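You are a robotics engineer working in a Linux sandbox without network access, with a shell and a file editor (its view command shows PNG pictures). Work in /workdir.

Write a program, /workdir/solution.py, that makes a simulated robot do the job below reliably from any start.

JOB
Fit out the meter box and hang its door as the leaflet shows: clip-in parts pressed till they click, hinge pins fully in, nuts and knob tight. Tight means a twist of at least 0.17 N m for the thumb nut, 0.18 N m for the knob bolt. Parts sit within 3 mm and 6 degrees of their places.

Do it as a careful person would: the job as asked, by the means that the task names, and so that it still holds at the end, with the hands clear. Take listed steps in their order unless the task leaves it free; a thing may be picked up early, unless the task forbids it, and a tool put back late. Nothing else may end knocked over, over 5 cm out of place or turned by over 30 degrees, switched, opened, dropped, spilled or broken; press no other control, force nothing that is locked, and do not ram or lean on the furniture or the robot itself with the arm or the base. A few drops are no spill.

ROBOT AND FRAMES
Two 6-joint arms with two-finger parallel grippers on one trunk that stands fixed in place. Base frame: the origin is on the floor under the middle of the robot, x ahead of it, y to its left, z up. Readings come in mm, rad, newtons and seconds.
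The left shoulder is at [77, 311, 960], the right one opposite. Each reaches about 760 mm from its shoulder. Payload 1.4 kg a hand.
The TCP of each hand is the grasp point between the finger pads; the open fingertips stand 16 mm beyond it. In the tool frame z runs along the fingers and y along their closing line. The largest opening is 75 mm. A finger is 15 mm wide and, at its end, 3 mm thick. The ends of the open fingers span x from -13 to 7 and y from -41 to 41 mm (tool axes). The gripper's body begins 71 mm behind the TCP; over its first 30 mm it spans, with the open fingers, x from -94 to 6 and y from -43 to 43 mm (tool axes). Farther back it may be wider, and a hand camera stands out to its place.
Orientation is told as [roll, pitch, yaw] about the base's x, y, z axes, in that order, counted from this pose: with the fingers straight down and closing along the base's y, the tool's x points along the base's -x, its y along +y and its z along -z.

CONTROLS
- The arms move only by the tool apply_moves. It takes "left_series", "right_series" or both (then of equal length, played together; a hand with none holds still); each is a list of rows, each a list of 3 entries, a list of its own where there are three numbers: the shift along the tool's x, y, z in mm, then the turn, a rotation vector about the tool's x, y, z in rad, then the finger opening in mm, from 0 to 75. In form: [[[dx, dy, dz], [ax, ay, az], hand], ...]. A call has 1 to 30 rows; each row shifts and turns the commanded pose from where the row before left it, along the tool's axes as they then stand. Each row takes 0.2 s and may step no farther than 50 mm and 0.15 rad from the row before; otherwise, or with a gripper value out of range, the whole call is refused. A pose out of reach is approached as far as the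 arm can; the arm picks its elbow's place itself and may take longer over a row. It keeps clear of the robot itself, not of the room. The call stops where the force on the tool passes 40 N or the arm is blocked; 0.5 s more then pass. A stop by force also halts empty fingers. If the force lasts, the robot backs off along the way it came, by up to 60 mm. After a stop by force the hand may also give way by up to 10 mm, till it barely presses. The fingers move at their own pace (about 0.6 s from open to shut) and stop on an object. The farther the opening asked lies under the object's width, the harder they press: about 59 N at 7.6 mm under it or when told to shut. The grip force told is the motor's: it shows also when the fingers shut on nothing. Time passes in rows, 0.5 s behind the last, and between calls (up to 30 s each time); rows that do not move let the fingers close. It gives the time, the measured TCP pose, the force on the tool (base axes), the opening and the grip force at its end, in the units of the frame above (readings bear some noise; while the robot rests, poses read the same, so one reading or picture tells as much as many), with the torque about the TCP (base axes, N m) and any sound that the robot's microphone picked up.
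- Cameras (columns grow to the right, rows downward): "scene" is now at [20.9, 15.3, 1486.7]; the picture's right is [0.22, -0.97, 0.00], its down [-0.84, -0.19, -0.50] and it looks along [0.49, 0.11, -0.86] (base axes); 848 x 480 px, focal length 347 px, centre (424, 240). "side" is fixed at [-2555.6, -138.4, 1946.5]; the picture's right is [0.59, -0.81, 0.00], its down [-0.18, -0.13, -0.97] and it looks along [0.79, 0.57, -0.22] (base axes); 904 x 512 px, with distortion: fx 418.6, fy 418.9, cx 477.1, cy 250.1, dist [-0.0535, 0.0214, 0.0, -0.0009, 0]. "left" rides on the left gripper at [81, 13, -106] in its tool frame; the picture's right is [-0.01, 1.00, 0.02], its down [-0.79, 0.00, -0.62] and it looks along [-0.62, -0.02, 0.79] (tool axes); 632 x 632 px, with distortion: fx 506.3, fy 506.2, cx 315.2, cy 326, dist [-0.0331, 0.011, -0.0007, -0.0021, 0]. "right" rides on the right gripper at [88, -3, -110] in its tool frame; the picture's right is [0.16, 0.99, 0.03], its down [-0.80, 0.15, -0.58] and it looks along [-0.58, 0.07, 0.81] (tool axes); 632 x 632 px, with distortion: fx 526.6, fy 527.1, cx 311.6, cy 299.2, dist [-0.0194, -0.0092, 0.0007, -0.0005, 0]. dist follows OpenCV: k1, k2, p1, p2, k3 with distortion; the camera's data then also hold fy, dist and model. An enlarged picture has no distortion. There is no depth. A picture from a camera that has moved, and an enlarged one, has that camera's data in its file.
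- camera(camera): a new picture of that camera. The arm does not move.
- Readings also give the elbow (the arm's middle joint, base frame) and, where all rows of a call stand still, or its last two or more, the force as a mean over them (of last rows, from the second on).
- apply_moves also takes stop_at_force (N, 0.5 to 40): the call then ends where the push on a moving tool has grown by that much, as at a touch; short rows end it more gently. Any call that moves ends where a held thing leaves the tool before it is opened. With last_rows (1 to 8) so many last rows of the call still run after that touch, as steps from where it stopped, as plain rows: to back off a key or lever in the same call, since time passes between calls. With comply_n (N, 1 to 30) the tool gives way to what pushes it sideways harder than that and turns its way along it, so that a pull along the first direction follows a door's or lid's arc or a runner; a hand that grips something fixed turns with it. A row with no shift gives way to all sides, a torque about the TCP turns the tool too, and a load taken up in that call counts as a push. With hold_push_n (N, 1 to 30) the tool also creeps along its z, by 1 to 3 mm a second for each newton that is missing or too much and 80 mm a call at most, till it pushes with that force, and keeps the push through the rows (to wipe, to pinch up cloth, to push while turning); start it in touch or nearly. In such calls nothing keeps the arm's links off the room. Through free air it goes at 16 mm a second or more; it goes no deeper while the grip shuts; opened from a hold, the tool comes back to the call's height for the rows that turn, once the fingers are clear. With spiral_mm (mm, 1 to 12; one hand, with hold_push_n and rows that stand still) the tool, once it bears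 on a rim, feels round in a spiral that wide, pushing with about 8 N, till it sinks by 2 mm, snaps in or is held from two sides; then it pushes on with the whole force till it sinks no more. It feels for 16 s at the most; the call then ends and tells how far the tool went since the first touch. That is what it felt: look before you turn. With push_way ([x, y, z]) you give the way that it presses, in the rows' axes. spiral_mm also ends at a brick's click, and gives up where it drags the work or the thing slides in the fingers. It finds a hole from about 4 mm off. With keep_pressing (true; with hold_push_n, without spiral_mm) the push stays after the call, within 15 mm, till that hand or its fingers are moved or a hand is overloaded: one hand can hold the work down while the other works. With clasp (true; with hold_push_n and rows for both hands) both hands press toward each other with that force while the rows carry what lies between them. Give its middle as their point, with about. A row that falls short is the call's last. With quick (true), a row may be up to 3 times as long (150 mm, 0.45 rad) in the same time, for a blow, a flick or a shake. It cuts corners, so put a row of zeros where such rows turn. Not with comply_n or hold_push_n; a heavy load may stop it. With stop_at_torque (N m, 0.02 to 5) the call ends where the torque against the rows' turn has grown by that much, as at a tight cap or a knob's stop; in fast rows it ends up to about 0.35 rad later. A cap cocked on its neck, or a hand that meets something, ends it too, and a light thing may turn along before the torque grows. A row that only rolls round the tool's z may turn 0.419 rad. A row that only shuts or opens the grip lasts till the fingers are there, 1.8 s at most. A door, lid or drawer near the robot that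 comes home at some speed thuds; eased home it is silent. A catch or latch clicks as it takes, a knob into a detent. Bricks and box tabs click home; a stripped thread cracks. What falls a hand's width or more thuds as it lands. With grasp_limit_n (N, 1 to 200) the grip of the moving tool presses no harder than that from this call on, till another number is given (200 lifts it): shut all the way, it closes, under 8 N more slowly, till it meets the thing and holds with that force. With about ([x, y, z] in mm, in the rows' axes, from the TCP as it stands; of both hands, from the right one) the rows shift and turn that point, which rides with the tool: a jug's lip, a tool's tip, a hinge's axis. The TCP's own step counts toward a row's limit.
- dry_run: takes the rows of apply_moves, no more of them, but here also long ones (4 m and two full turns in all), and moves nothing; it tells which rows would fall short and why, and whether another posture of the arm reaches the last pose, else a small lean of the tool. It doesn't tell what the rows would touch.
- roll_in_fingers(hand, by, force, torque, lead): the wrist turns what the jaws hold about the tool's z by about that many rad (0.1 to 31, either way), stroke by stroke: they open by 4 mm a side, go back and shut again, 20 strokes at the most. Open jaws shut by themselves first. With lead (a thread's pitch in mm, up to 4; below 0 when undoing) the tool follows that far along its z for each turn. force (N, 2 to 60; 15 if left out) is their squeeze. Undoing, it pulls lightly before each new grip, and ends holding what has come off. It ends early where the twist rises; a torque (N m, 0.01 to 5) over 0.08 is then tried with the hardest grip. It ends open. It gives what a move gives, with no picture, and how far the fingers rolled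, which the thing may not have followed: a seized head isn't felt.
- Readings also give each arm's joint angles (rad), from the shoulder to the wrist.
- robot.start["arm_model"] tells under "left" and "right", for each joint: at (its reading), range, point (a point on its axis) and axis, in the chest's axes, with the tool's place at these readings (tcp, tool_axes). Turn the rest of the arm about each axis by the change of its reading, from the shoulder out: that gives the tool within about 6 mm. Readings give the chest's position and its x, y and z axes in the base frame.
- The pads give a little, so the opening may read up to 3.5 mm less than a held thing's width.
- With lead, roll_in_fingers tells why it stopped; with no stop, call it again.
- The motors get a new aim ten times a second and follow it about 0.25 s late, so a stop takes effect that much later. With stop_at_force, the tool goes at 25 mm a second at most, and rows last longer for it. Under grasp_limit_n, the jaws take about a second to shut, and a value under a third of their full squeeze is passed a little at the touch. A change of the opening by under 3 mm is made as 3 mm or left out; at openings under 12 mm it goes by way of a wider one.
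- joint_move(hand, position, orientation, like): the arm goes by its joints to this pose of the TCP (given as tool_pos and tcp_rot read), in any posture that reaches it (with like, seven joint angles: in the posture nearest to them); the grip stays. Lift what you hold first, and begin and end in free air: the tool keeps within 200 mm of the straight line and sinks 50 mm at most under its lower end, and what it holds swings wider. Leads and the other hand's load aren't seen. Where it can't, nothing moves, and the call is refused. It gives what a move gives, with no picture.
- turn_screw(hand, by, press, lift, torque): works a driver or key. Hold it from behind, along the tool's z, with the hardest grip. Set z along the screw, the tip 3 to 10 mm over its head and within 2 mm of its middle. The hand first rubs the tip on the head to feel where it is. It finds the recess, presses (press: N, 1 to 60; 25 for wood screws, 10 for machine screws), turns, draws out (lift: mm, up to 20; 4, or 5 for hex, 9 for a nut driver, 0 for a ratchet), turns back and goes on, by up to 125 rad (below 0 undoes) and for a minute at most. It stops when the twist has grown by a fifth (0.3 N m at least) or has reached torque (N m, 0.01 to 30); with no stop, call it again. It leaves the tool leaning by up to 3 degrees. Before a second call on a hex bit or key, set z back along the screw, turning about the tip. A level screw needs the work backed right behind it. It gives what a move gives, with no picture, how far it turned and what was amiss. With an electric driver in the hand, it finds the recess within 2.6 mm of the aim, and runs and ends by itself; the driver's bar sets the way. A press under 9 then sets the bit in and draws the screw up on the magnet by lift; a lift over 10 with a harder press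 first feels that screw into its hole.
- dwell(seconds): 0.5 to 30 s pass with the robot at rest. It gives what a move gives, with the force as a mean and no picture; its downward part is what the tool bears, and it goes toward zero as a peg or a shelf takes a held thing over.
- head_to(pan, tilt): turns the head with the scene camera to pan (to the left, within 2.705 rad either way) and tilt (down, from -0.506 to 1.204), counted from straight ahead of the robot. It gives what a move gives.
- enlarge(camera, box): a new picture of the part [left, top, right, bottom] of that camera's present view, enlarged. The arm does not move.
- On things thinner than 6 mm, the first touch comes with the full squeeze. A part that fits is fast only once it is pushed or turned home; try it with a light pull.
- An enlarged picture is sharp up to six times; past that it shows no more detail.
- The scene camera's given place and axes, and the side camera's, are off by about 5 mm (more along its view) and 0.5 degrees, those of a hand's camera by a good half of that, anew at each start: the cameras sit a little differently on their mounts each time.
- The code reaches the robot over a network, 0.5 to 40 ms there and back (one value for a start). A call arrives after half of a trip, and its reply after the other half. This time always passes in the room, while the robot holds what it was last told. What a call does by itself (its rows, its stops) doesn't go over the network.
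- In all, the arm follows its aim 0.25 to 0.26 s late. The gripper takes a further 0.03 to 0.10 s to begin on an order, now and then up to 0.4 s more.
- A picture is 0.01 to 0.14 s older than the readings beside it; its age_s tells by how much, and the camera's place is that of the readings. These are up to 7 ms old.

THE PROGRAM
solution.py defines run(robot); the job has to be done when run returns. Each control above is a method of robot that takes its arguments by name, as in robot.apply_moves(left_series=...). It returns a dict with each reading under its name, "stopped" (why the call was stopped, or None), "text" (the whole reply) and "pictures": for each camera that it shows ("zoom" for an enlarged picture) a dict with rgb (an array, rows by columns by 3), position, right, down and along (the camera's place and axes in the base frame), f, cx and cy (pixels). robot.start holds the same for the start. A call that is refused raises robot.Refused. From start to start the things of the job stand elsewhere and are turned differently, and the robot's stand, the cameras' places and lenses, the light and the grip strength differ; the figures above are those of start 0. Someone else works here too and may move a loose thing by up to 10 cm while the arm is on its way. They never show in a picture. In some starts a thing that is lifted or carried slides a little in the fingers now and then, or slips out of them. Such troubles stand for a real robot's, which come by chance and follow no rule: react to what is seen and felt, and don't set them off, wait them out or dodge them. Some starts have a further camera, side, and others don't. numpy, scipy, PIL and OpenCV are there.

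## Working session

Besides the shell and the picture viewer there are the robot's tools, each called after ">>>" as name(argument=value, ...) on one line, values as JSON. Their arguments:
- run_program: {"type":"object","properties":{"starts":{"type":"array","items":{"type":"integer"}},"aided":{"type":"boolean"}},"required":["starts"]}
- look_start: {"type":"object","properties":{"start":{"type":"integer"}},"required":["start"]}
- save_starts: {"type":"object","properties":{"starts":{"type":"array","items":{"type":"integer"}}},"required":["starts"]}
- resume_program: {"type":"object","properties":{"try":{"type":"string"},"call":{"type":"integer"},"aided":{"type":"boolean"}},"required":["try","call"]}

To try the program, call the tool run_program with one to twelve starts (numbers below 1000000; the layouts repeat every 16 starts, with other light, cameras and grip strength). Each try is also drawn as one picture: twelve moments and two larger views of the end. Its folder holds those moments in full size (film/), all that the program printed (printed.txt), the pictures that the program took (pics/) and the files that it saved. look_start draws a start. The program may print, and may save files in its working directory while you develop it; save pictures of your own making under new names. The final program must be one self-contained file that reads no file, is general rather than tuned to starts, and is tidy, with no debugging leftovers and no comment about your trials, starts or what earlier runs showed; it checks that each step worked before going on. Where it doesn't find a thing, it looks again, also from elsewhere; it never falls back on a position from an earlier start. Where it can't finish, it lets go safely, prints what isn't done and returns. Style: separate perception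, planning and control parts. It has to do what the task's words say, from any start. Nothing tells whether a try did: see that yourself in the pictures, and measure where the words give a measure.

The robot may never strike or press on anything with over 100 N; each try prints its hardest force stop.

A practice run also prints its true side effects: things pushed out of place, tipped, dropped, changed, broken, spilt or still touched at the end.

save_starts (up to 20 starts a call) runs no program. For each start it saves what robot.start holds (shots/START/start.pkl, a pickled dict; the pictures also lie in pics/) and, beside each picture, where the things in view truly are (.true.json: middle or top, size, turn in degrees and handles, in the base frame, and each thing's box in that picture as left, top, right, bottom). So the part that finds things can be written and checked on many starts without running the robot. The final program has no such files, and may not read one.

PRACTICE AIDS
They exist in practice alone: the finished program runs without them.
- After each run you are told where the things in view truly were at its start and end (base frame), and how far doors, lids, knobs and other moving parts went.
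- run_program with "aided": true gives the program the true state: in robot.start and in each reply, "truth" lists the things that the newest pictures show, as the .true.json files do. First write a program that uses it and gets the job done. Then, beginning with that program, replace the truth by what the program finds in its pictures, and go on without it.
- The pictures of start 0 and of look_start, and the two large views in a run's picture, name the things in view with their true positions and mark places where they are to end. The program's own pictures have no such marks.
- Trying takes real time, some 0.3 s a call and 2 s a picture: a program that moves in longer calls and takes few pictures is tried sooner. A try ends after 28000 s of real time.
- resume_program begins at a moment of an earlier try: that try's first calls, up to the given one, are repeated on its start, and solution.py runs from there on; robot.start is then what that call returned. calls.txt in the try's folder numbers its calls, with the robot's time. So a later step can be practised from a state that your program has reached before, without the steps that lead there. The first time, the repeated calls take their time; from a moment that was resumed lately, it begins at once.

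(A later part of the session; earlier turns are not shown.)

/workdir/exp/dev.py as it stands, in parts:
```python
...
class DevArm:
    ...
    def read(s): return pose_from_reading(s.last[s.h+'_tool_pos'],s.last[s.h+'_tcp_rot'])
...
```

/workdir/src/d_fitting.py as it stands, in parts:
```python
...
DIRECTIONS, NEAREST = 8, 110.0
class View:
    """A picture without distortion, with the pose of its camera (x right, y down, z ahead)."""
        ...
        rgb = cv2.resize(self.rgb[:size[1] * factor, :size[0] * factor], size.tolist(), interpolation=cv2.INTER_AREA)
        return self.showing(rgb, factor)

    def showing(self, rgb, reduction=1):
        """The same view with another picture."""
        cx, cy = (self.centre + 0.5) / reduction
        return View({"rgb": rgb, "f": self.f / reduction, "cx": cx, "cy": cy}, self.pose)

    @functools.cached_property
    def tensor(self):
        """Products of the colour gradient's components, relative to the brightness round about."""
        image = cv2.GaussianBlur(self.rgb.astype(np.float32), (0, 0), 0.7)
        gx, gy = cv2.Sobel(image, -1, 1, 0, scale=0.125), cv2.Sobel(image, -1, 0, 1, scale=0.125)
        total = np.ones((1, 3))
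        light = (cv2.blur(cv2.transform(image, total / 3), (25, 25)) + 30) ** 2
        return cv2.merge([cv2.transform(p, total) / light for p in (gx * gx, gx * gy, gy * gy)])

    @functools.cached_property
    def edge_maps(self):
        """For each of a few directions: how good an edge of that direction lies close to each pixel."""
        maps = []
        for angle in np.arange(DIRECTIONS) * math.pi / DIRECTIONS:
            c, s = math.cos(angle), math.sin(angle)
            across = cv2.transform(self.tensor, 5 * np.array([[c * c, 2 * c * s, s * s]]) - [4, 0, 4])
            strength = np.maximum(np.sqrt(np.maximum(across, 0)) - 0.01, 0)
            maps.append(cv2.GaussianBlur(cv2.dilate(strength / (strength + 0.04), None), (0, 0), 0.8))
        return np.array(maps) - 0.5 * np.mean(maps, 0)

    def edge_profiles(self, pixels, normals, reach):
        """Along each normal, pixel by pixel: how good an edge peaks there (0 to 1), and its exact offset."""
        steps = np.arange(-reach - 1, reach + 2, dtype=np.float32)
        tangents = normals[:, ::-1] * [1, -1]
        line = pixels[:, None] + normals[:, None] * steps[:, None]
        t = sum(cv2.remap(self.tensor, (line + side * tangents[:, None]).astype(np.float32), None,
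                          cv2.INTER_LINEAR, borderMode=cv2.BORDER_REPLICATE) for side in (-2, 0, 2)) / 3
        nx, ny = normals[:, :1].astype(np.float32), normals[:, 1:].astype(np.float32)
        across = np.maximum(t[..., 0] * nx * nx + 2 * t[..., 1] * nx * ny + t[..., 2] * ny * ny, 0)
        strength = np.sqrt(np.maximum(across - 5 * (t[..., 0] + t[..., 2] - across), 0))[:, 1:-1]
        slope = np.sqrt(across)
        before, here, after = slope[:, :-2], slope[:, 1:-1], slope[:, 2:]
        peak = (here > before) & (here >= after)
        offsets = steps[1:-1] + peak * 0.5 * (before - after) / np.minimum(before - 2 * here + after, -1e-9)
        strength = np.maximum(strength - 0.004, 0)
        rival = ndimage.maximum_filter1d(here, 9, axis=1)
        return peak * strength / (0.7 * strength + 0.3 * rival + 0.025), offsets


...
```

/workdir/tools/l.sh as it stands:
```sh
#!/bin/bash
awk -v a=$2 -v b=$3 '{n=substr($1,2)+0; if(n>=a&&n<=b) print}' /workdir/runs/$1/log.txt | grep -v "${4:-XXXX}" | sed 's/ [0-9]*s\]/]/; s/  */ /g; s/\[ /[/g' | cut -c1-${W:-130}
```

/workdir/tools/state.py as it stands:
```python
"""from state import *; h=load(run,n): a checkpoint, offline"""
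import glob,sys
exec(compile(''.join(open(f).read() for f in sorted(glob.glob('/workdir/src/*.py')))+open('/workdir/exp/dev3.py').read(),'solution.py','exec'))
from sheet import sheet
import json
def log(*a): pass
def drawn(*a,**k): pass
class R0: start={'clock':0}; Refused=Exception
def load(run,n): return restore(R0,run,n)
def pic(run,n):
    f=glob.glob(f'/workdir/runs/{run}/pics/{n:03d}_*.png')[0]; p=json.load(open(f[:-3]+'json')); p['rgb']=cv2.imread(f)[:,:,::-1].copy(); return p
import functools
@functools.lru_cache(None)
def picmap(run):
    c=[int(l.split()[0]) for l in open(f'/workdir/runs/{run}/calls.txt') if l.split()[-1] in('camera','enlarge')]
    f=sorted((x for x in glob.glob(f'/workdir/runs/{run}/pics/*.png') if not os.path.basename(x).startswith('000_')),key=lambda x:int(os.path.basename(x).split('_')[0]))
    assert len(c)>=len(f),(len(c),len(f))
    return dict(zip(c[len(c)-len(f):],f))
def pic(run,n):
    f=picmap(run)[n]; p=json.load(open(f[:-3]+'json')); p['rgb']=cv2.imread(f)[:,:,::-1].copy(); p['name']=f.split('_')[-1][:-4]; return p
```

```bash
cd /workdir && cat src/e_recognise.py
```

```text
# ======================================================================================
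# Perception, part 2: finding the loose parts by colour and outline.
# ======================================================================================

SMALL = 62.0
DARK, PALE = ("black", "grey", "iron", "hole", "ink"), ("white", "ivory", "steel")
LOOK_ALIKE = {"black": DARK, "grey": (*DARK, "steel"), "white": PALE, "steel": PALE}


def ramp(value, none, full):
    return np.clip((value - none) / (full - none), 0, 1)


def surroundings(values):
    """The median over a wide area round each pixel, for values between -3 and 3."""
    levels = np.clip(128 + 40 * values[::4, ::4], 0, 255).astype(np.uint8)
    return (cv2.resize(cv2.medianBlur(levels, 31), values.shape[::-1]).astype(np.float32) - 128) / 40


def colour_maps(view, grey):
    """For each of the kit's colours, how well each pixel has it; `grey` is how steel looks."""
    red, green, blue = cv2.split(np.log((view.rgb + np.float32(8)) / (grey + 8).astype(np.float32)))
    redness, yellowness, light = red - green, green - blue, green - surroundings(green)
    tint, golden = np.hypot(redness, yellowness), yellowness - np.maximum(surroundings(yellowness), 0.25)
    glint = ramp(light, 0.25, 0.5) * ramp(green, 0.5, 0.7) * ramp(yellowness, 0.1, 0.2)
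    maps = {"black": ramp(light, -0.25, -0.55) * ramp(tint, 0.28, 0.14),
            "grey": ramp(tint, 0.24, 0.13) * ramp(light, 0.4, 0.1),
            "white": ramp(tint, 0.2, 0.11) * ramp(green, -0.5, 0.2),
            "steel": ramp(tint, 0.2, 0.11) * ramp(green, -1.0, -0.3),
            "green": ramp(redness, -0.15, -0.35),
            "yellow": ramp(golden, 0.25, 0.5) * ramp(green, -0.6, 0.0),
            "brass": np.maximum(ramp(golden, 0.1, 0.3) * ramp(redness, -0.15, 0.0), glint),
            "brown": ramp(redness, 0.15, 0.28) * ramp(green, -0.25, -0.5)}
    return {**maps, "ivory": maps["white"], "iron": maps["black"]}


def silhouette(view, bodies):
    mask = np.zeros(view.size[::-1], np.uint8)
    for _, corners in layers(bodies):
        paint(mask, view.project(corners), 1)
    return mask


Guess = collections.namedtuple("Guess", "score body leaning doubt")


def best_first(guesses):
    return sorted(guesses, key=lambda guess: -guess.score)


class Finder:
    """Looks for parts in one view; `home` is where the box first stood on the bench."""

    def __init__(self, view, box, home, grey):
        self.view, self.box, self.home, self.ground = view, box, home, None
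        self.coarse, self.coarser = view.reduced(2), view.reduced(6)
        self.colours = colour_maps(self.coarse, grey)

    def find(self, kind, parts, known, ground, earlier=()):
        """The best guesses, new or earlier ones, for some missing parts of a kind that lie on a relief."""
        self.ground, count = ground, len(parts)
        fallen = [self._settled(part.trace, -Z) for part in parts if part.trace]
        fallen = [body for body in fallen if self.view.shows(self.view.project(body.middle))]
        spots = [*(body.world(kind.shape.centroid) for body in fallen), *self._spots(kind, 2 * count + 7, known)]
        guesses = self._refined_guesses(kind, spots, fallen, 12 + 9 * count, known)
        if kind is PIN:
            guesses += self._by_colour(kind.colour)._refined_guesses(kind, spots, fallen, 8, known)
        found = []
        for guess in best_first(guess._replace(score=guess.score - min(part.doubt(guess.body) for part in parts))
                                for guess in [*guesses, *earlier]):
            if len(found) < count and self._covered(guess.body, [other.body for other in found]) < 0.3:
                found.append(guess)
        return found

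    def rival(self, kind, body, known, ground):
        """Another way for a round part to lie at its spot, if there is one that fits the view plainly better."""
        self.ground = ground
        guesses = best_first(self._refined_guesses(kind, [body.world(kind.shape.centroid)], [body], 12, known))
        alike = [guess.score for guess in guesses if guess.body.pose[:3, 2] @ body.pose[:3, 2] > 0.85]
        return guesses[0].body if guesses[0].score > max([kind.least_score, *alike]) + 0.08 else None

    def _by_colour(self, colour):
        """A finder that sees only the outlines of one colour, and so is not misled by the glints on a shiny part."""
        twin = copy.copy(self)
        twin.view = twin.coarse = self.coarse.showing(cv2.merge([100 + 150 * self.colours[colour]] * 3))
        twin.view.blockers = self.view.blockers
        return twin

    def _refined_guesses(self, kind, spots, fallen, count, known):
        guesses = best_first(guess for spot in spots for guess in self._guesses(kind, spot))[:count]
        guesses = [guess for guess in guesses if guess.score > 0.35 * guesses[0].score]
        return [self.refine(kind, guess, known) for guess in guesses + [Guess(0, body, True, 0.04) for body in fallen]]

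    def refine(self, kind, guess, known):
        """Fits a guess to the sharp picture, keeping it on the ground."""
        body = guess.body
        turn = min(2.5 / body.radius, 0.14)
        lean = max(turn, 0.1 * (not kind.large)) if guess.leaning else 0.004
        near = [other for other in known if other.distance(body.middle) < body.radius + 40]
        stages = [(self.view, share * spread([1.5, 1.5, 0.5], [lean, lean, turn]), 40) for share in (1.0, 0.3)]
        if kind.large and guess.leaning:
            shares = (self.coarser, 1.0), (self.coarser, 0.6), (self.coarse, 0.4), (self.coarse, 0.3), (self.view, 0.15)
            stages[:1] = [(view, share * spread(9, [0.12, 0.12, 0.07]), 200) for view, share in shares]
        for view, doubt, tries in stages:
            fit = align([view], [body], doubt, None, near, tries)
            body = self._settled(body.at(fit.motion @ body.pose), body.middle - self.view.eye)
        score = fit.score * self._size_credit(body) * self._colour_share(kind, body, near)
        return guess._replace(score=score - guess.doubt - 0.12 * self._topples(body), body=body)

    def recheck(self, kind, body, known):
        """The guess that a part is still where it was; this is taken as sure if it would be hidden there."""
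        turn = min(1.5 / body.radius, 0.08)
        doubt = spread([2.0, 2.0, 0.5], 0) + spread(0, [turn, turn, 0.25 if kind.round else turn], body.pose)
        fit = align([self.view], [body], doubt, None, known, 60)
        score = fit.score * (0.8 + 0.3 * self._colour_share(kind, body.at(fit.motion @ body.pose)))
        spun = body.at(body.pose @ pose(rotation=rot(Z * (fit.twist[3:] @ body.pose[:3, 2]) * kind.round)))
        return Guess(1.0 if fit.samples < 25 else score * ramp(norm(fit.twist[:3]), 12, 4), spun, False, 0)

    def _bench_mask(self, beyond):
        """Which pixels of the coarse view show the board or the bench, up to some way beyond the board's back."""
        pixels = np.moveaxis(np.indices(self.coarser.size[::-1])[::-1], 0, -1)
        points = self.coarser.at_height(pixels.reshape(-1, 2), self.box.world((0, 0, BOARD_TOP))[2])
        mask = np.zeros(len(points), bool)
        board, bench = (self.box, BOARD_X[1] + 15, BOARD_Y[0] - 15), (self.home, BENCH_HALF, BENCH_FRONT - 10)
        for body, half, front in (board, bench):
            x, y, _ = body.local(points).T
            mask |= (np.abs(x) < half) & (y > front) & (y < BOARD_Y[1] + beyond)
        for body in self.view.blockers:
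            mask &= ~body.hides(points, self.view.eye)
        return cv2.resize(mask.reshape(pixels.shape[:2]).astype(np.float32), self.coarse.size.tolist())

    def _spots(self, kind, count, known):
        """Points just over the ground with much of the kind's colour that no known thing accounts for."""
        view, free = self.coarse, self._bench_mask(60 * kind.large)
        alike = LOOK_ALIKE.get(kind.colour, (kind.colour,))
        for item, corners in layers([body for body in known if body.radius > SMALL], True):
            if item.colour != "wood":
                paint(free, view.project(corners), 0.3 * (item.colour not in alike))
        free *= 1 - cv2.dilate(silhouette(view, [body for body in known if body.radius <= SMALL]), None)
        middle = view.at_height(view.size * [0.5, 0.4], self.box.pose[2, 3])
        size = max(np.sort(kind.shape.high - kind.shape.low)[1] * self.box.scale * view.pixels_per_mm(middle), 10)
        amount = self.colours[kind.colour] * free
        around = cv2.blur(amount, (int(3 * size),) * 2) * (1.5 if kind is PIN else 0.6)
        amount = cv2.blur(cv2.blur(amount, (int(size),) * 2), (7, 7)) - around
        enough = max(0.04, 0.2 * amount.max())
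        for _ in range(count):
            _, most, _, site = cv2.minMaxLoc(amount)
            if most > enough:
                ray = view.at_height(np.array(site, float), self.ground.bench + np.arange(110, 5, -2.0)[:, None])
                yield ray[np.argmax(ray[:, 2] < np.maximum(self.ground.height(ray, -6), self.ground.bench) + 9)]
                cv2.circle(amount, site, int(0.7 * size), 0.0, -1)

    def _guesses(self, kind, spot):
        """The likeliest few ways in which a part might lie at a spot."""
        view, radius = self.coarser if kind.large else self.coarse, kind.shape.radius * self.box.scale

        def attempt(middle, rotation, reach, leaning, doubt):
            place = pose(middle - rotation @ kind.shape.centroid * self.box.scale, rotation)
            body = Body(kind.shape, place, self.box.scale)
            score, body = slide(view, body, math.ceil(reach * view.pixels_per_mm(spot)))
            return Guess(score * self._size_credit(body) - doubt / 2, body, leaning, doubt)

        guesses = best_first(attempt(spot, rotation, 5 + 0.3 * radius, leaning, doubt)
                             for rotation, leaning, doubt in self._attitudes(kind, spot, radius))
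        best = [guess for guess in guesses if not guess.doubt][:5]
        best += [guess for guess in guesses if guess.doubt and not guess.leaning][:4]
        for guess in [guess for guess in guesses if guess.leaning][:3]:
            for turn in itertools.product((0.25, 0.25, 0.12), (X, -X, Y, -Y, Z, -Z)):
                rotation = rot(turn[0] * turn[1] * (0.2 if kind.large else 1)) @ guess.body.pose[:3, :3]
                middle = guess.body.world(kind.shape.centroid)
                guess = best_first([guess, attempt(middle, rotation, 3, True, guess.doubt)])[0]
            best.append(guess)
        return [guess._replace(score=guess.score * self._colour_share(kind, guess.body)) for guess in best]

    def _attitudes(self, kind, spot, radius):
        """Each way of lying flat, and of leaning where the ground has a step, with how unlikely it is."""
        ring = circle(1.0, 0.0, sides=48)
        heights = self.ground.height(spot + (radius + 12) * ring)
        axis = cross(unit((heights - heights.mean()) @ ring), Z)
        leans = (0.0, *kind.leans) if np.ptp(heights) > 5 else (0.0,)
        steps = 2 * round(min(max(0.9 * radius, 18), 72) / 2)
        for lean, (rank, rest) in itertools.product(leans, enumerate(kind.rests)):
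            folds = len(kind.alike) if abs(rest[2, 2]) > 0.9 else 1
            doubt = 0.04 * (lean != 0) + 0.06 * (rest is ROUND_RESTS[-1] if kind.round else rank > 1)
            count = 1 if folds >= 12 else max(math.ceil(steps / folds), 5)
            for turn in np.linspace(0, 2 * math.pi / folds, count, endpoint=False):
                yield rot(lean * axis) @ rot(turn * Z) @ rest, lean != 0, doubt

    def _settled(self, body, ray):
        """The body moved along a ray to the lowest place where it is not sunk in the ground."""
        points = body.world(body.shape.points[thin_out(len(body.shape.points), 300)])
        shifts = np.arange(body.corners[:, 2].min() - self.ground.bench, -110, -0.5)[:, None] * ray / -ray[2]
        moved = points + shifts[:, None]
        sunk = (self.ground.height(moved, -2) - moved[..., 2]).max(1)
        first = np.argmax(sunk < 0.5)
        return body.at(shifted(body.pose, shifts[first] + np.clip(sunk[first], 0, 0.5) * ray / ray[2]))

    def _topples(self, body):
        """From 0, where the body's middle lies over what bears it, to 1, where it lies well outside."""
        points = body.world(body.shape.points)
        gaps = points[:, 2] - self.ground.height(points, 2)
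        feet = cv2.convexHull(points[gaps < max(gaps.min(), 0) + 2, :2].astype(np.float32))
        return float(ramp(-cv2.pointPolygonTest(feet, body.world(body.shape.centroid)[:2].tolist(), True), 1, 3))

    def _size_credit(self, body):
        """Favours a guess that accounts for more of the picture."""
        _, width, length = np.sort(body.shape.high - body.shape.low) * body.scale * self.view.pixels_per_mm(body.middle)
        return min(self.view.area(body) / (width * length), 1.0) ** 0.3

    def _patch(self, body):
        """The window of the coarse view round a body, and its corner."""
        pixels = self.coarse.project(body.corners)
        low = np.clip(pixels.min(0) - 6, 0, self.coarse.size - 2).astype(int)
        high = np.clip(pixels.max(0) + 7, low + 1, self.coarse.size).astype(int)
        return (slice(low[1], high[1]), slice(low[0], high[0])), low

    def _colour_share(self, kind, body, others=()):
        """How well the colours bear a guess out: right ones inside, others round it, shade in holes, no second part."""
        window, corner = self._patch(body)
        names, light = ["outside", "any", "hole", *self.colours], self.coarse.rgb[window][..., 1] + 8.0
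        labels = np.zeros(light.shape, np.uint8)
        for item, corners in layers([body], True):
            if isinstance(item, Piece) or body.pose[:3, :3] @ item.normal @ (self.view.eye - corners[0]) > 0:
                label = names.index(item.colour if item.colour in names else "any")
                paint(labels, self.coarse.project(corners) - corner, label)
        right = sum(self.colours[names[k]][window][labels == k].sum() for k in np.unique(labels) if k > 2)
        ring = (cv2.dilate(labels, None, iterations=4) > 0) & (cv2.dilate(labels, None) == 0)
        spill = self.colours[kind.colour][window][ring].sum() / max(ring.sum(), 1)
        glare = light[labels == 2].mean() / light[labels > 0].mean() if kind.round and (labels == 2).any() else 0
        taken = self._covered(body, [other for other in others if other.radius <= SMALL])
        return float(ramp(right / max((labels > 2).sum(), 1), 0, 0.65) * (1 - 0.7 * spill) * ramp(taken, 0.7, 0.25)
                     * (1 - 0.4 * ramp(glare, 0.98, 1.12)))

    def _covered(self, body, others):
        if not others:
            return 0.0
        own = silhouette(self.coarse, [body])
        return np.count_nonzero(own & silhouette(self.coarse, others)) / max(np.count_nonzero(own), 1)
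```

```bash
cd /workdir && PYTHONPATH=. python3 - <<'E'
from tools.ed import *
cut('src/d_fitting.py','        image = cv2.GaussianBlur(self.rgb.astype(np.float32), (0, 0), 0.7)','    @functools.cached_property\n    def edge_maps','''        tensor, total, band, rim = np.empty(self.rgb.shape, np.float32), np.ones((1, 3)), 160, 20
        for top in range(0, len(tensor), band):
            image = cv2.GaussianBlur(self.rgb[max(top - rim, 0):top + band + rim].astype(np.float32), (0, 0), 0.7)
            gx, gy = cv2.Sobel(image, -1, 1, 0, scale=0.125), cv2.Sobel(image, -1, 0, 1, scale=0.125)
            light = (cv2.blur(cv2.transform(image, total / 3), (25, 25)) + 30) ** 2
            products = cv2.merge([cv2.transform(p, total) / light for p in (gx * gx, gx * gy, gy * gy)])
            tensor[top:top + band] = products[min(top, rim):][:band]
        return tensor

''')
sub('src/d_fitting.py','''"""Products of the colour gradient's components, relative to the brightness round about."""''','''"""Products of the colour gradient's components, relative to the brightness; in bands, to save memory."""''')
cut('src/d_fitting.py','        maps = []\n','    def edge_profiles','''        maps = np.empty((DIRECTIONS, *self.rgb.shape[:2]), np.float32)
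        for index, angle in enumerate(np.arange(DIRECTIONS) * math.pi / DIRECTIONS):
            c, s = math.cos(angle), math.sin(angle)
            across = cv2.transform(self.tensor, 5 * np.array([[c * c, 2 * c * s, s * s]]) - [4, 0, 4])
            strength = np.maximum(np.sqrt(np.maximum(across, 0)) - 0.01, 0)
            maps[index] = cv2.GaussianBlur(cv2.dilate(strength / (strength + 0.04), None), (0, 0), 0.8)
        maps -= 0.5 * maps.mean(0)
        return maps

''')
E
cd tools; OMP_NUM_THREADS=1 python3 b_mem.py; cat > /tmp/t.py <<'E'
from state import *
p=pic('059_start79',41); v=View(p)
g={}; exec(''.join(open(f).read() for f in sorted(glob.glob('/workdir/bak/45/src/[a-d]*.py'))),g); o=g['View'](p)
print(np.abs(v.tensor-o.tensor).max(),np.abs(v.edge_maps-o.edge_maps).max(),v.edge_maps.dtype,o.edge_maps.dtype,o.tensor.dtype)
E
cp /tmp/t.py t_tmp.py; OMP_NUM_THREADS=1 python3 t_tmp.py; rm t_tmp.py
```

```text
loaded (86, 86)
state (98, 98)
[44, 45, 46, 47, 48, 49, 50, 51, 52, 53, 54, 55]
view [3376 1429] (113, 130)
finder (211, 210)
recheck (283, 283)
recheck (283, 283)
recheck (283, 283)
find case door (284, 284)
find fuse board (284, 284)
find electric meter (321, 321)
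find sight window (321, 321)
find main switch (321, 321)
find terminal cover (321, 321)
find fuse carrier (321, 321)
find neutral link (321, 321)
find cable grommet (321, 321)
find earth grommet (321, 321)
find thumb nut (321, 321)
done (321, 321)Traceback (most recent call last):
  File "/workdir/tools/t_tmp.py", line 2, in <module>
    p=pic('059_start79',41); v=View(p)
  File "/workdir/tools/state.py", line 20, in pic
    f=picmap(run)[n]; p=json.load(open(f[:-3]+'json')); p['rgb']=cv2.imread(f)[:,:,::-1].copy(); p['name']=f.split('_')[-1][:-4]; return p
      ~~~~~~~~~~~^^^
KeyError: 41
```

```bash
cd /workdir && W=190 tools/l.sh 059_start77 190 380 'recheck' | head -90
```

```text
[195] jig 0.61 n1200 [-0.3 0. 0. ] [0. 0. -0.1] [480.31 147.75 765.43 -1.62 0.95]
[211] survey missing []
[211] CHECKPOINT pulled 495s real 54s cpu
[214] sight 0.67 n461 [-0.3 0.3 -0.9] [0. -0.1 -0.1]
[214] part cable grommet 0.80 n161 [-0.7 -0.4 0.6] [-0.4 1.4 0.4]
[214] part cable grommet 0.83 n171 [-1. -0.5 0.2] [-1.1 -0.9 1.1]
[214] part earth grommet 0.81 n92 [-0.7 -0.6 0.3] [-0.2 -0.5 -0.4]
[216] NOTE stopped in row 3 (left hand): the force on the tool passed its limit at 45 N (the readings are from after the stop); the commanded pose is now the measured one
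[216] TROUBLE stopped in row 3 (left hand): the force on the tool passed its limit at 45 N (the readings are from 
[216] after the stop); the commanded pose is now the measured one pick:2310 straddle:2329 home_in:2184 glide:2179 follow:2176 drive:2940 drive:2227 
[216] SAVED 510s real 55s cpu
[230] jig 0.62 n1200 [0.3 0.2 0. ] [0. 0. -0.] [481.21 147.79 765.43 -1.62 0.95]
[246] survey missing []
[246] TROUBLE there is no free way
[246] <lambda>:2918 persist:2593 carry_out:2635 fit:2658 fetch:2648 bring:2464 pick:2298 travel:2276 
[246] SAVED 532s real 58s cpu
[255] jig 0.61 n1200 [0.3 0.2 0. ] [0. 0. -0.] [481.21 147.81 765.43 -1.62 0.95]
[271] survey missing []
[271] TROUBLE there is no free way
[271] <lambda>:2918 persist:2593 carry_out:2635 fit:2658 fetch:2648 bring:2464 pick:2298 travel:2276 
[271] SAVED 549s real 61s cpu
[280] jig 0.62 n1200 [0.3 0.2 0. ] [0. 0. -0.] [481.21 147.8 765.43 -1.62 0.95]
[296] survey missing []
[299] sight 0.66 n500 [-0.5 -0.2 -0.4] [0. 0.1 -0.1]
[299] part cable grommet 0.86 n140 [-0.4 0.2 0.3] [0.1 0. 0.7]
[299] part cable grommet 0.81 n165 [0. 0.1 0.2] [-0.9 -0.4 0.3]
[299] part earth grommet 0.80 n100 [-0.2 0.4 0.3] [0.2 -0.4 -1.8]
[301] NOTE stopped in row 4 (left hand): the force on the tool passed its limit at 46 N (the readings are from after the stop); the commanded pose is now the measured one
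[301] TROUBLE stopped in row 4 (left hand): the force on the tool passed its limit at 46 N (the readings are from 
[301] after the stop); the commanded pose is now the measured one pick:2310 straddle:2329 home_in:2184 glide:2179 follow:2176 drive:2940 drive:2227 
[301] SAVED 584s real 65s cpu
[315] jig 0.61 n1200 [0.3 0.2 0. ] [0. 0. -0.] [481.43 147.73 765.43 -1.62 0.95]
[331] survey missing []
[334] sight 0.70 n442 [-1. 0.2 -1.3] [0.1 0.2 -0.1]
[334] part cable grommet 0.81 n161 [0.2 0.3 0.6] [-0.2 1.1 0.3]
[334] part cable grommet 0.83 n176 [0.1 0.2 0.3] [-0.4 -0. -0.1]
[334] part earth grommet 0.79 n108 [0.3 0.3 0.4] [-0.2 -0.2 -0.1]
[336] NOTE stopped in row 3 (left hand): the force on the tool passed its limit at 46 N (the readings are from after the stop); the commanded pose is now the measured one
[336] TROUBLE stopped in row 3 (left hand): the force on the tool passed its limit at 46 N (the readings are from 
[336] after the stop); the commanded pose is now the measured one pick:2310 straddle:2329 home_in:2184 glide:2179 follow:2176 drive:2940 drive:2227 
[336] SAVED 622s real 69s cpu
[350] jig 0.59 n1200 [0.4 0.2 0. ] [0. 0. -0.] [481.62 147.72 765.43 -1.62 0.95]
[362] survey missing []
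[364] sight 0.51 n225 [-2.1 1.1 0.9] [-0.2 0. 0.2]
[364] part cable grommet 0.56 n204 [-0.2 1. 0.4] [0.5 -0.3 0.6]
[364] part cable grommet 0.72 n139 [0.2 0.8 1.3] [0.9 1.3 -0.1]
[364] part earth grommet 0.76 n130 [-0.5 1.7 1.1] [0.1 0.9 -0.1]
[367] home [-0.9 0.3 -1. ]
[368] sight 0.60 n157 [-0.6 -0.2 -0.4] [-0.1 0.1 -0.1]
[368] part cable grommet 0.53 n200 [-0.7 0.1 0.4] [0.4 -0.8 2. ]
[371] load 0.42 n159 [-1.5 0.2 1.2] [-0.2 -0.1 -0. ] w 23.0 near 0.43
[371] pick cable grommet left 24.5 reads 23.0 lean 29 grip 52.1 tip [0.8 0. 6.2] plan [1. -0. 7.6]
[373] sight 0.60 n500 [-0.5 0.4 0.2] [0.1 -0. -0.3]
[373] load 0.38 n160 [-2.1 2.1 1.5] [-0.5 -0.1 -0. ] w 23.0 near 0.36
[373] off [1. -2.3 26.9] [0.1 -1. 0.2] lean 28
[378] sight 0.61 n500 [-0.9 0.8 -0.2] [0. 0.1 0.1]
[378] part cable grommet 0.69 n192 [0.5 -0.4 0.8] [-0.4 -0.2 -0.2]
[378] part cable grommet 0.77 n179 [-0.7 -0.4 0.3] [1.2 0.6 0.8]
[378] part earth grommet 0.69 n147 [-0. 0.4 0.7] [-1.2 -0.2 -0.4]
```

```bash
cd /workdir/tools; sed -i 's/,41)/,44)/' /tmp/t.py; cp /tmp/t.py t_tmp.py; OMP_NUM_THREADS=1 python3 t_tmp.py; rm t_tmp.py; cat dbg2.py; OMP_NUM_THREADS=1 python3 dbg2.py 3 520 059_start77:214,299,334; sed -n '213,217p' ../runs/059_start77/calls.txt | cut -c1-300; cat ../src/g_planning.py
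```

```text
0.0 0.0 float32 float32 float32
import sys,glob,cv2,os
from sheet import sheet
# dbg2.py COLS SIZE RUN:n,n,n ...
cols,size=int(sys.argv[1]),int(sys.argv[2]); F=[]
for a in sys.argv[3:]:
    run,ns=a.split(':')
    for n in ns.split(','): F+=sorted(glob.glob(f'/workdir/runs/{run}/dbg/{int(n):04d}*.jpg'))[:1]
ims=[cv2.imread(f)[:,:,::-1] for f in F]; ims=[cv2.resize(i,None,fx=size/i.shape[1],fy=size/i.shape[1],interpolation=cv2.INTER_AREA) for i in ims]
sheet(ims,cols,'/tmp/s.jpg',[os.path.basename(f)[:-4] for f in F])
213 338.0 s apply_moves
214 338.0 s camera
215 339.8 s apply_moves
216 340.8 s apply_moves
217 341.6 s joint_move


# ======================================================================================
# Planning: grasps, places to set a part down between grasps, and ways through the air.
# ======================================================================================

HOVER, STROKE_STEP, STROKE_PLAY = 28.0, 7.5 * DEG, 12.0
PARKED = {hand: AS_READ[hand].forward((pan, -0.55, 1.85, 1.4, 0, 0)) for hand, pan in zip(HANDS, (0.6, -0.15))}
WORKING_DISTANCE, LONGEST_PULL = 470.0, 150.0
WALL_GRIPS, WALL_CONTACT = (-98, 98), {True: (FINGER_FRONT, 0, -18), False: (-6, 0, FINGERTIP)}
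HIDING_PLACES = (-300, -70, 0), (-70, -70, 0), (-80, 125, 0), (80, 125, 0), (70, -70, 0), (300, -70, 0)
Grasp = collections.namedtuple("Grasp", "hand tool width")
Transfer = collections.namedtuple("Transfer", "grasp place final")


def touches(body, tool, balls, shifts):
    """For each shift of the tool, whether the balls that ride on it touch a body."""
    return (body.distance(apply(tool, balls[:, :3]) + np.asarray(shifts)[:, None]) <= balls[:, 3]).any(1)


@functools.lru_cache(maxsize=None)
def grasp_table(kind, scale):
    """All sound grasps on a kind: the tool's poses in the part's frame, the widths and how poorly each holds.

    The same list is repeated for each turn that leaves the part alike.
    """
    body, rows, folds = Body(kind.shape, np.eye(4), scale), [], len(kind.alike)
    grid = np.array(list(itertools.product(np.linspace(-0.45, 0.45, 10), repeat=2)))
    for hold in kind.holds:
        along, height, width, middle = cross(hold.across, hold.up), hold.height, hold.width * scale, hold.middle * scale
        face = middle + grid @ np.array([along * min(hold.length, 30), hold.up * height]) * scale
        angles = np.arange(0, 360 / (folds if hold.across is Z else 1), 7.5) * DEG
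        balls, ways_round = gripper_balls(round(width + 2)), (1,) if folds > 1 and hold.up is Z else (1, -1)
        for angle, way, depth in itertools.product(angles, ways_round, (0, 2, 4, 6.5, 10)):
            rotation = frame(way * hold.across, math.sin(angle) * along - math.cos(angle) * hold.up)
            tool = pose(middle - rotation @ (0, 0, FINGERTIP - depth), rotation)
            x, _, z = apply(inverse(tool), face).T
            on_pad = (z < FINGERTIP) & (z > -5) & (x < FINGER_FRONT) & (x > -6 - 0.5 * (FINGERTIP - z))
            area = on_pad.mean() * min(hold.length, 30) * height
            if area > 25 and not touches(body, tool, balls, [0 * Z])[0]:
                misses = np.array([X, -X, Z]) @ rotation.T
                cramped = sum(touches(body, tool, balls, length * misses).any() for length in (1.5, 3))
                scant = ramp(area, min(0.95 * hold.length * height, 150), 25)
                rows.append((tool, width, 2.5 * (cramped + scant) + 2 * (hold.across is Z)))
    tools, widths, flaws = map(np.array, zip(*rows))
    return (kind.alike[:, None] @ tools).reshape(-1, 4, 4), *np.tile([widths, flaws], len(kind.alike))


def lifted(tools, height, axis=Z):
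    tools = np.array(tools)
    tools[..., :3, 3] += height * axis
    return tools


def way_out(tool):
    """The steepest way up that runs along the fingers' pads."""
    return unit(Z - tool[2, 1] * tool[:3, 1])


def pressing_pose(body, tool, opening):
    """From a grasp on a body, the pose in which the fingertips stand on its top, and the point where they do."""
    axis = body.pose[:3, 2]
    edge = np.clip(-60 * axis @ tool[:3, 0], -FINGER_FRONT, FINGER_FRONT), 0, FINGERTIP
    along = unit(cross(tool[:3, 1], axis))
    tool = shifted(tool, along * ((body.pose[:3, 3] - apply(tool, edge)) @ along))
    shifts = np.arange(45, -1, -0.25)[:, None] * axis
    tool = shifted(tool, shifts[touches(body, tool, gripper_balls(round(opening)), shifts).argmax()])
    return tool, apply(tool, edge)


def room_within(home, points):
    """How far points keep from the leaflet, the wall at the bench's end, and the robot's deck and trunk."""
    x, y, z = np.moveaxis(home.local(points), -1, 0)
    room = np.minimum(np.maximum(BOARD_Y[1] + 12 + 0.2 * z - y, np.abs(x) - 300), 610 - x)
    x, y, z = np.moveaxis(points, -1, 0)
    deck, trunk = np.maximum(x - 175, z - 860), np.hypot(x - 60, np.maximum(np.abs(y) - 300, 0)) - 60
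    return np.minimum.reduce([room, deck, trunk])


class Space:
    """The room that the hands have: over the relief and within the bounds."""

    MARGINS = (0, 1, 2, 3, 4, 6, 8, 11, 15, 19, 24, 30, 38, 48)

    def __init__(self, relief, home, chains):
        self.relief, self.home, self.chains = relief, home, chains

    def balls(self, hand, opening, load=None):
        balls = gripper_balls(round(opening), self.chains[hand].camera).copy()
        balls[:, 3] += 0.015 * np.linalg.norm(balls[:, ::2] - (0, FINGERTIP), axis=1)
        if load is None:
            return balls
        points = load.world(load.shape.points[thin_out(len(load.shape.points), 200)])
        return np.vstack([balls, np.column_stack([points, np.zeros(len(points))])])

    def clearance(self, tools, balls, steps=(-2, 0, 1, 2, 3, 5)):
        """For each tool pose, how far the balls keep from the relief (up to the last step), and from the bounds."""
        points = (balls[:, :3] @ np.swapaxes(tools[:, :3, :3], 1, 2) + tools[:, None, :3, 3]).astype(np.float32)
        cells, free = self.relief.cells(points), np.full(points.shape[:2], -999.0, np.float32)
        over = points[..., 2] - balls[:, 3].astype(np.float32) - np.float32(self.relief.bench)
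        for step in steps:
            margins = np.abs(np.subtract.outer(balls[:, 3] + step, self.MARGINS)).argmin(1)
            for number in np.unique(margins):
                some = np.flatnonzero(margins == number)
                heights = self.relief.grown(self.MARGINS[number]).ravel()[cells[:, some]]
                free[:, some] = np.maximum(free[:, some], np.minimum(over[:, some] - heights / np.float32(10), step))
        return np.column_stack([free.min(1), (room_within(self.home, points) - balls[:, 3]).min(1)])

    def blindness(self, hand, tools, target, rod=0 * Z):
        """For each tool pose, from 0 to 1, how badly the hand's camera sees a point, or a rod's length there."""
        to_eyes = tools[:, :3, :3] @ self.chains[hand].camera + tools[:, :3, 3] - target
        rays = target + np.linspace(0.08, 0.9, 50)[:, None, None] * to_eyes
        hidden = ramp((self.relief.height(rays, 1) - rays[..., 2]).max(0), -2, 4)
        grazing, end_on = ramp(unit(to_eyes)[:, 2], 0.45, 0.1), ramp(np.abs(unit(to_eyes) @ rod), 0.7, 1.0)
        return np.maximum.reduce([hidden, grazing, end_on])

    def route(self, hand, start, goal, opening, load=None):
        """Joint waypoints from one posture to another, by the lowest way that keeps clear."""
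        chain, balls, steps = self.chains[hand], self.balls(hand, opening, load), (0, 3, 6, 12)
        ends = np.array([chain.forward(start), chain.forward(goal)])
        at_ends = self.clearance(ends, balls, steps)
        best, least = None, math.inf
        for between in detours(chain, ends):
            corners = [start, *between, goal]
            path = np.vstack([np.linspace(a, b, 2 + int(sweep(b - a) / 14)) for a, b in zip(corners, corners[1:])])
            tools, deck_room = chain.forward(path), chain.deck_room(path)
            away = np.linalg.norm(tools[:, None, :3, 3] - ends[:, :3, 3], axis=2)
            needed = np.minimum((at_ends - 2.5 + 0.15 * np.maximum(away - 60, 0)[..., None]).min(1), 11)
            deck_lack = min(*deck_room[[0, -1]], 16) - 2 - deck_room.min()
            lack = max((needed - self.clearance(tools, balls, steps)).max(), deck_lack)
            if lack < least:
                best, least = corners, lack
            if lack <= 0:
                break
        return best if least < 8 else None

    def pose_costs(self, hand, joints, tools, opening):
        """For each tool pose, a cost: the way from a posture, and more if it is hard to reach, leans or is cramped."""
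        postures, margins = self.chains[hand].solve(tools)
        costs = np.array([sweep(posture - joints) for posture in postures]) + 2e4 * np.maximum(0.16 - margins, 0)
        costs += 1e3 * ramp(tools[:, 2, 2], -0.5, 0)
        free, some = np.full(len(tools), -np.inf), np.argsort(costs)[:200]
        free[some] = self.clearance(tools[some], self.balls(hand, opening)).min(1)
        return costs + 400 * np.maximum(2 - free, 0)

    def roomy_opening(self, hand, tool, width):
        """A wide opening for a grasp that still leaves the fingers room, and that room."""
        openings = [min(width + spare, 75) for spare in (5, 7, 9, 12, 16)]
        rooms = [self.clearance(tool[None], self.balls(hand, opening)).min() for opening in openings]
        return max(zip(openings, rooms), key=lambda pair: 0.3 * pair[0] + min(3 * pair[1], pair[1], 4.0))


def detours(chain, ends):
    """Postures to pass through between two tool poses: none, then ever higher ones, and nearer to the robot."""
    yield []
    for rise, back in sorted(itertools.product((0, 20, 45, 75, 110, 150), (0, 50, 110)), key=sum):
        height = ends[:, 2, 3].max() + rise
        ups = [chain.reach_for(lifted(end, (height - end[2, 3]) * share)) for end in ends for share in (0.5, 1)]
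        backs = [chain.reach_for(shifted(chain.forward(up), -back * X)) for up in ups[1::2] if back]
        yield [ups[0], ups[1], *backs, ups[3], ups[2]]


class Planner:
    """Finds the cheapest chain of picks and puts that takes a part from where it lies to one of some places."""

    PICK_COST = 4.0

    def __init__(self, kind, scale, space, failed=()):
        self.tools, self.widths, flaws = grasp_table(kind, scale)
        self.space, self.middle, self.folds = space, kind.shape.middle * scale, len(kind.alike)
        self.slender = kind is PIN
        self.flaws = flaws + np.random.default_rng(len(failed)).uniform(0, len(failed), (2, len(flaws)))
        for grasp in failed:
            unlike = (((self.tools[:, 2] - grasp.tool[2]) / [0.3, 0.3, 0.3, 4]) ** 2).sum(1)
            self.flaws[HANDS.index(grasp.hand)] += 2 * np.exp(-unlike) * (self.widths == grasp.width)

    def _reach_costs(self, place, approach):
        """For each hand and grasp, the cost of the postures at a place and at the start of the approach to it."""
        tools = place @ self.tools
        costs = np.full((2, len(tools)), np.inf)
        some = np.flatnonzero(tools[:, 2, 2] < -0.1)
        lean = np.arccos(-tools[some, 2, 2].clip(-1, 1))
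        lean = lean ** 2 + 3 * ramp(lean, 0.95, 1.45)
        for number, hand in enumerate(HANDS):
            if norm(place[:2, 3] - ARM_BASE[hand][:2]) < 820:
                there, before = self.space.chains[hand].solve([tools[some], lifted(tools[some], 1, approach)])[1]
                margin = np.minimum(there, before + 0.02)
                costs[number, some] = np.where(margin > 0.09, 2 * ramp(margin, 0.25, 0.09) + lean, np.inf)
        return costs

    def _crowding_costs(self, place, costs, spare):
        """Adds the costs of coming close to things, with the fingers opened by `spare`, and of a poor view."""
        for (number, hand), width in itertools.product(enumerate(HANDS), np.unique(self.widths)):
            some = np.flatnonzero(np.isfinite(costs[number]) & (self.widths == width))
            balls = self.space.balls(hand, min(width + spare, 75))
            if len(some):
                costs[number, some], before = np.inf, costs[number].copy()
                some = some[self.space.clearance(place @ self.tools[some], balls[::-5], (0,)).min(1) >= 0]
                tools, spot = place @ self.tools[some], apply(place, self.middle) + 5 * Z
                free = self.space.clearance(tools, balls).min(1)
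                blind = self.space.blindness(hand, lifted(tools, 15), spot, self.slender * place[:3, 2])
                costs[number, some] = before[some] + np.where(free > 0, 4 * ramp(free, 4.5, 0) ** 2, np.inf) + 6 * blind
        return costs

    def first_transfer(self, start, goals, stops, approach):
        """The first pick and put of the best chain, or None.

        `stops` are places where the part may be set down; the goals are come at from a shift of `approach`.
        """
        places, approaches = [start, *goals, *stops], [HOVER * Z] + [approach] * len(goals) + [HOVER * Z] * len(stops)
        costs = np.array([self._reach_costs(*pair) for pair in zip(places, approaches)]) + self.flaws / 2
        tilts = np.abs((np.array(places)[:, None, 2, :3] * self.tools[:, :3, 1]).sum(-1))
        costs[0] += np.where(tilts[0] < 0.65, 6 * tilts[0] ** 2, np.inf)
        costs[1 + len(goals):] += np.where(tilts[1 + len(goals):, None] < 0.1, 0, np.inf)
        by_turn, checked = costs.reshape(len(places), 2, self.folds, -1), set()
        while True:
            chain = self._cheapest_chain(by_turn.min(2).reshape(len(places), -1), len(goals))
            if not chain:
                return None
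            fresh = {0, *(place for _, place in chain)} - checked
            if not fresh:
                number, index = divmod(chain[0][0], by_turn.shape[3])
                pick, put = self.tools[index::by_turn.shape[3]][by_turn[[0, chain[0][1]], number, :, index].argmin(1)]
                grasp = Grasp(HANDS[number], pick, self.widths[index])
                return Transfer(grasp, places[chain[0][1]] @ put @ inverse(pick), len(chain) == 1)
            for place in fresh:
                self._crowding_costs(places[place], costs[place], 5 if 0 < place <= len(goals) else 7)
            checked |= fresh

    def _cheapest_chain(self, costs, goal_count):
        """Pairs of grasp and place that lead from place 0 to a goal."""
        to_go = np.full(len(costs), np.inf)
        to_go[1:1 + goal_count] = 0
        stages = []
        for _ in range(4):
            onward = costs + to_go[:, None]
            totals = costs + onward.min(0) + self.PICK_COST
            to_go = totals.min(1)
            stages.append((to_go[0], totals.argmin(1), onward))
            to_go[0] = np.inf
            if min(stage[0] for stage in stages) < to_go.min() + self.PICK_COST:
                break
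        length = int(np.argmin([stage[0] for stage in stages]))
        chain, place = [], 0
        for _, grasps, onward in stages[length::-1] if np.isfinite(stages[length][0]) else []:
            chain.append((grasps[place], int(onward[:, grasps[place]].argmin())))
            place = chain[-1][1]
        return chain


def turning_stroke(kind, scale, place, space):
    """The best hand, and its tool's poses through one clockwise stroke, to turn a part about its upright axis."""
    tools, widths, flaws = grasp_table(kind, scale)
    some = (tools[:, 0, 1] > 0.999) & (tools[:, 2, 2] < -0.6) & (flaws < flaws.min() + 1.2)
    count = round(2 * math.pi / STROKE_STEP)
    turns = place @ np.array([pose(rotation=rot(-Z * k * STROKE_STEP)) for k in range(count)])
    best, most = None, -math.inf
    for hand, (tool, flaw) in itertools.product(HANDS, zip(tools[some], flaws[some])):
        poses = turns @ tool
        good = space.chains[hand].solve([poses, lifted(poses, 15)])[1].min(0) > 0.13
        if good.sum() > 4:
            good[good] = space.clearance(poses[good], space.balls(hand, widths[0] + STROKE_PLAY)).min(1) > 0.9
            lengths = [min(np.argmin(np.append(np.roll(good, -first), False)), 25) for first in range(count)]
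            first = int(np.argmax(lengths))
            merit = math.log(lengths[first] + 1) - 0.7 * flaw - 2.0 * math.acos(max(-tool[2, 2], 0) - 1e-9)
            if lengths[first] > 4 and merit > most:
                best, most = (hand, np.roll(poses, -first, 0)[:lengths[first]], widths[0]), merit
    return best


def dragging_stroke(body, space, random):
    """A hand, a pose with its shut fingertips on a body's top, and a shift that leads to more level ground."""
    shifts, foot, relief = circle(30, 0), body.corners[:, 2].min(), space.relief
    ahead = np.stack([share * shifts[:, None] + circle(share * (body.radius + 12), 0) for share in (0.5, 0.75, 1)], 1)
    roughness = np.minimum(np.abs(relief.height(body.middle + ahead, 4) - foot), 60).mean((1, 2))
    shift = shifts[np.argmin(roughness + random.uniform(0, 2, len(shifts)))]
    top = np.append(body.middle[:2], max(body.corners[:, 2].max(), relief.height(body.middle, -2)))
    turns = [rot(np.append(random.uniform(-0.7, 0.7, 2), 0)) @ rot(Z * yaw) @ TOOL_DOWN for yaw in range(600)]
    tools = np.array([pose(top - turn @ (0, 0, FINGERTIP), turn) for turn in turns])
    parked = {hand: space.chains[hand].solve(PARKED[hand])[0] for hand in HANDS}
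    costs = np.array([sum(space.pose_costs(hand, parked[hand], lifted(tools, share, shift), 0) for share in (0, 1))
                      + 2e3 * tools[:, 2, 2] for hand in HANDS])
    number, index = np.unravel_index(costs.argmin(), costs.shape)
    if costs[number, index] > 3e3:
        raise Trouble("the fingers cannot get at a part")
    return HANDS[number], tools[index], shift


def next_aim(tries, blur, capture):
    """Where to aim across a seat, given pairs of an earlier aim and the spot where the part then came to a stop.

    The seat is sought near its middle, farther along the `blur` of the line of sight, and more than `capture` away
    from the spots tried in vain.
    """
    if not tries:
        return np.zeros(3)
    aims, stops = np.swapaxes(tries, 0, 1)
    spots = np.array(list(itertools.product(*[np.linspace(-5, 5, 41)] * 2, [0])))
    spread_out = np.sum(spots @ np.linalg.inv(np.eye(3) + np.outer(blur, blur)) * spots, 1)
    untried = np.prod(1 - 0.75 * np.exp(-np.sum((spots[:, None] - stops) ** 2, 2) / capture ** 2), 1)
    return spots[np.argmax(np.exp(-spread_out / 2) * untried)] - (stops - aims).clip(-3, 3).sum(0) / (len(aims) + 2)


def resting_places(kind, box, relief, near, stands=None):
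    """Ways to set a part down on free spots of the board: before each arm, between them and near a point."""
    top = box.world((0, 0, BOARD_TOP))[2]
    flat = np.abs(relief.bench + relief.grown(0) / 10 - top) < 1
    room = cv2.distanceTransform(flat.astype(np.uint8), cv2.DIST_L2, 3)[::4, ::4]
    spots = np.moveaxis(np.indices(room.shape), 0, -1) * 4 + relief.CORNER
    radius = kind.shape.radius * box.scale
    places = []
    for wish in ((450, 250), (400, 110), (340, 0), (400, -110), (450, -250), near[:2]):
        cost = np.linalg.norm(spots - wish, axis=2) - 6 * np.minimum(room, radius + 30) + 1e4 * (room < radius + 4)
        best = np.unravel_index(cost.argmin(), cost.shape)
        if cost[best] > 5e3 or any(norm(place[:2, 3] - spots[best]) < 40 for place in places):
            continue
        for rest, yaw in itertools.product(stands or kind.stands, np.arange(0, 360, 30)):
            if abs(rest[2, 2]) > 0.9 and yaw * len(kind.alike) >= 360:
                continue
            body = Body(kind.shape, pose(rotation=rot(Z * yaw * DEG) @ rest), box.scale)
            places.append(shifted(body.pose, np.append(spots[best] - body.middle[:2], top - body.corners[:, 2].min())))
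    return places


def wide_resting_places(kind, box, home, relief):
    """Ways to lay the fuse board or the door down so that it lies firm: on the board, or across the box's rim."""
    corners = kind.shape.pieces[0].corners[:4] * box.scale
    outline = np.vstack([np.linspace(a, b, int(norm(b - a) / 3)) for a, b in zip(corners, np.roll(corners, -1, 0))])
    inside = np.vstack([outline[::4] * share for share in np.linspace(0.1, 1, 10)])
    sole = outline.clip(corners[0] + (9, 9, 0), corners[2] - (9, 9, 0))
    spots = np.array(list(itertools.product(range(350, 651, 30), range(-450, 541, 30), [0])))
    places = []
    for yaw, level in itertools.product(np.arange(0, 180, 15) * DEG + yaw_of(box.pose), (BOARD_TOP, RIM)):
        turn, height = rot(Z * yaw), box.world((0, 0, level))[2]
        tops = relief.height(spots[:, None] + inside @ turn.T, 8).max(1)
        for spot in spots[np.abs(tops - height) < 1]:
            feet = spot + sole @ turn.T
            feet = feet[relief.height(feet, 1) > height - 1, :2].astype(np.float32)
            if len(feet) > 2 and cv2.pointPolygonTest(cv2.convexHull(feet), spot[:2].tolist(), True) > 22:
                if room_within(home, spot + outline @ turn.T + height * Z).min() > 5:
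                    places += [pose(spot + height * Z, turn @ rot(Z * half)) for half in (0, math.pi)]
    return places


def wall_pose(chain, box, x, pulling):
    """A pose in which the shut fingers hook behind the box's front wall, or else lie against its front."""
    spot = box.world((x, -100.4, RIM) if pulling else (x, -105, 28))
    outward = unit(chain.outward(spot) + (0 if pulling else 2) * box.pose[:3, 1])
    angles = np.array(list(itertools.product(np.arange(0.1, 0.9, 0.03), [0]) if pulling
                           else itertools.product(np.arange(0.7, 1.1, 0.03), np.arange(0, 0.9, 0.1))))
    turns = [rot(math.copysign(slant, x) * Z) @ frame(-box.pose[:3, 0], math.sin(lean) * outward - math.cos(lean) * Z)
             for lean, slant in angles]
    tools = [pose(spot - turn @ WALL_CONTACT[pulling], turn) for turn in turns]
    margins = chain.solve([tools, lifted(tools, 20)])[1].min(0)
    return tools[np.argmax(np.minimum(margins, 0.14) - 0.01 * angles.sum(1))]


def viewing_poses(mount, box, spot, distance):
    """Many tool poses from which a hand's camera looks at a spot from about a distance, and from a safe height."""
    random, tools = np.random.default_rng(0), []
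    for _ in range(2500):
        rotation = rot(Z * random.uniform(-1.9, 1.9)) @ rot(np.append(random.uniform(-0.6, 0.6, 2), 0)) @ TOOL_DOWN
        sight = apply(mount, distance * random.uniform((-0.1, -0.1, 0.8), (0.1, 0.1, 1.2)) - 35 * Y)
        tools.append(pose(spot - rotation @ sight, rotation))
    return np.array([tool for tool in tools if tool[2, 3] > box.world((0, 0, RIM))[2] + 0.5 * distance - 85])


def unlike_postures(chain, tools, count):
    """Of the tool poses that are well within reach, up to so many postures that are as unlike as can be."""
    joints, margins = chain.solve(tools.reshape(-1, 4, 4))
    joints, chosen = joints[margins > 0.22], []
    for _ in range(min(count, len(joints))):
        turns = joints[:, None] - (chosen or [np.median(joints, 0)])
        distances = np.linalg.norm(turns * [2, 2, 1, 1, 1, 0.5], axis=2)
        chosen.append(joints[distances.min(1).argmax() if chosen else distances.argmin()])
    return chosen
```

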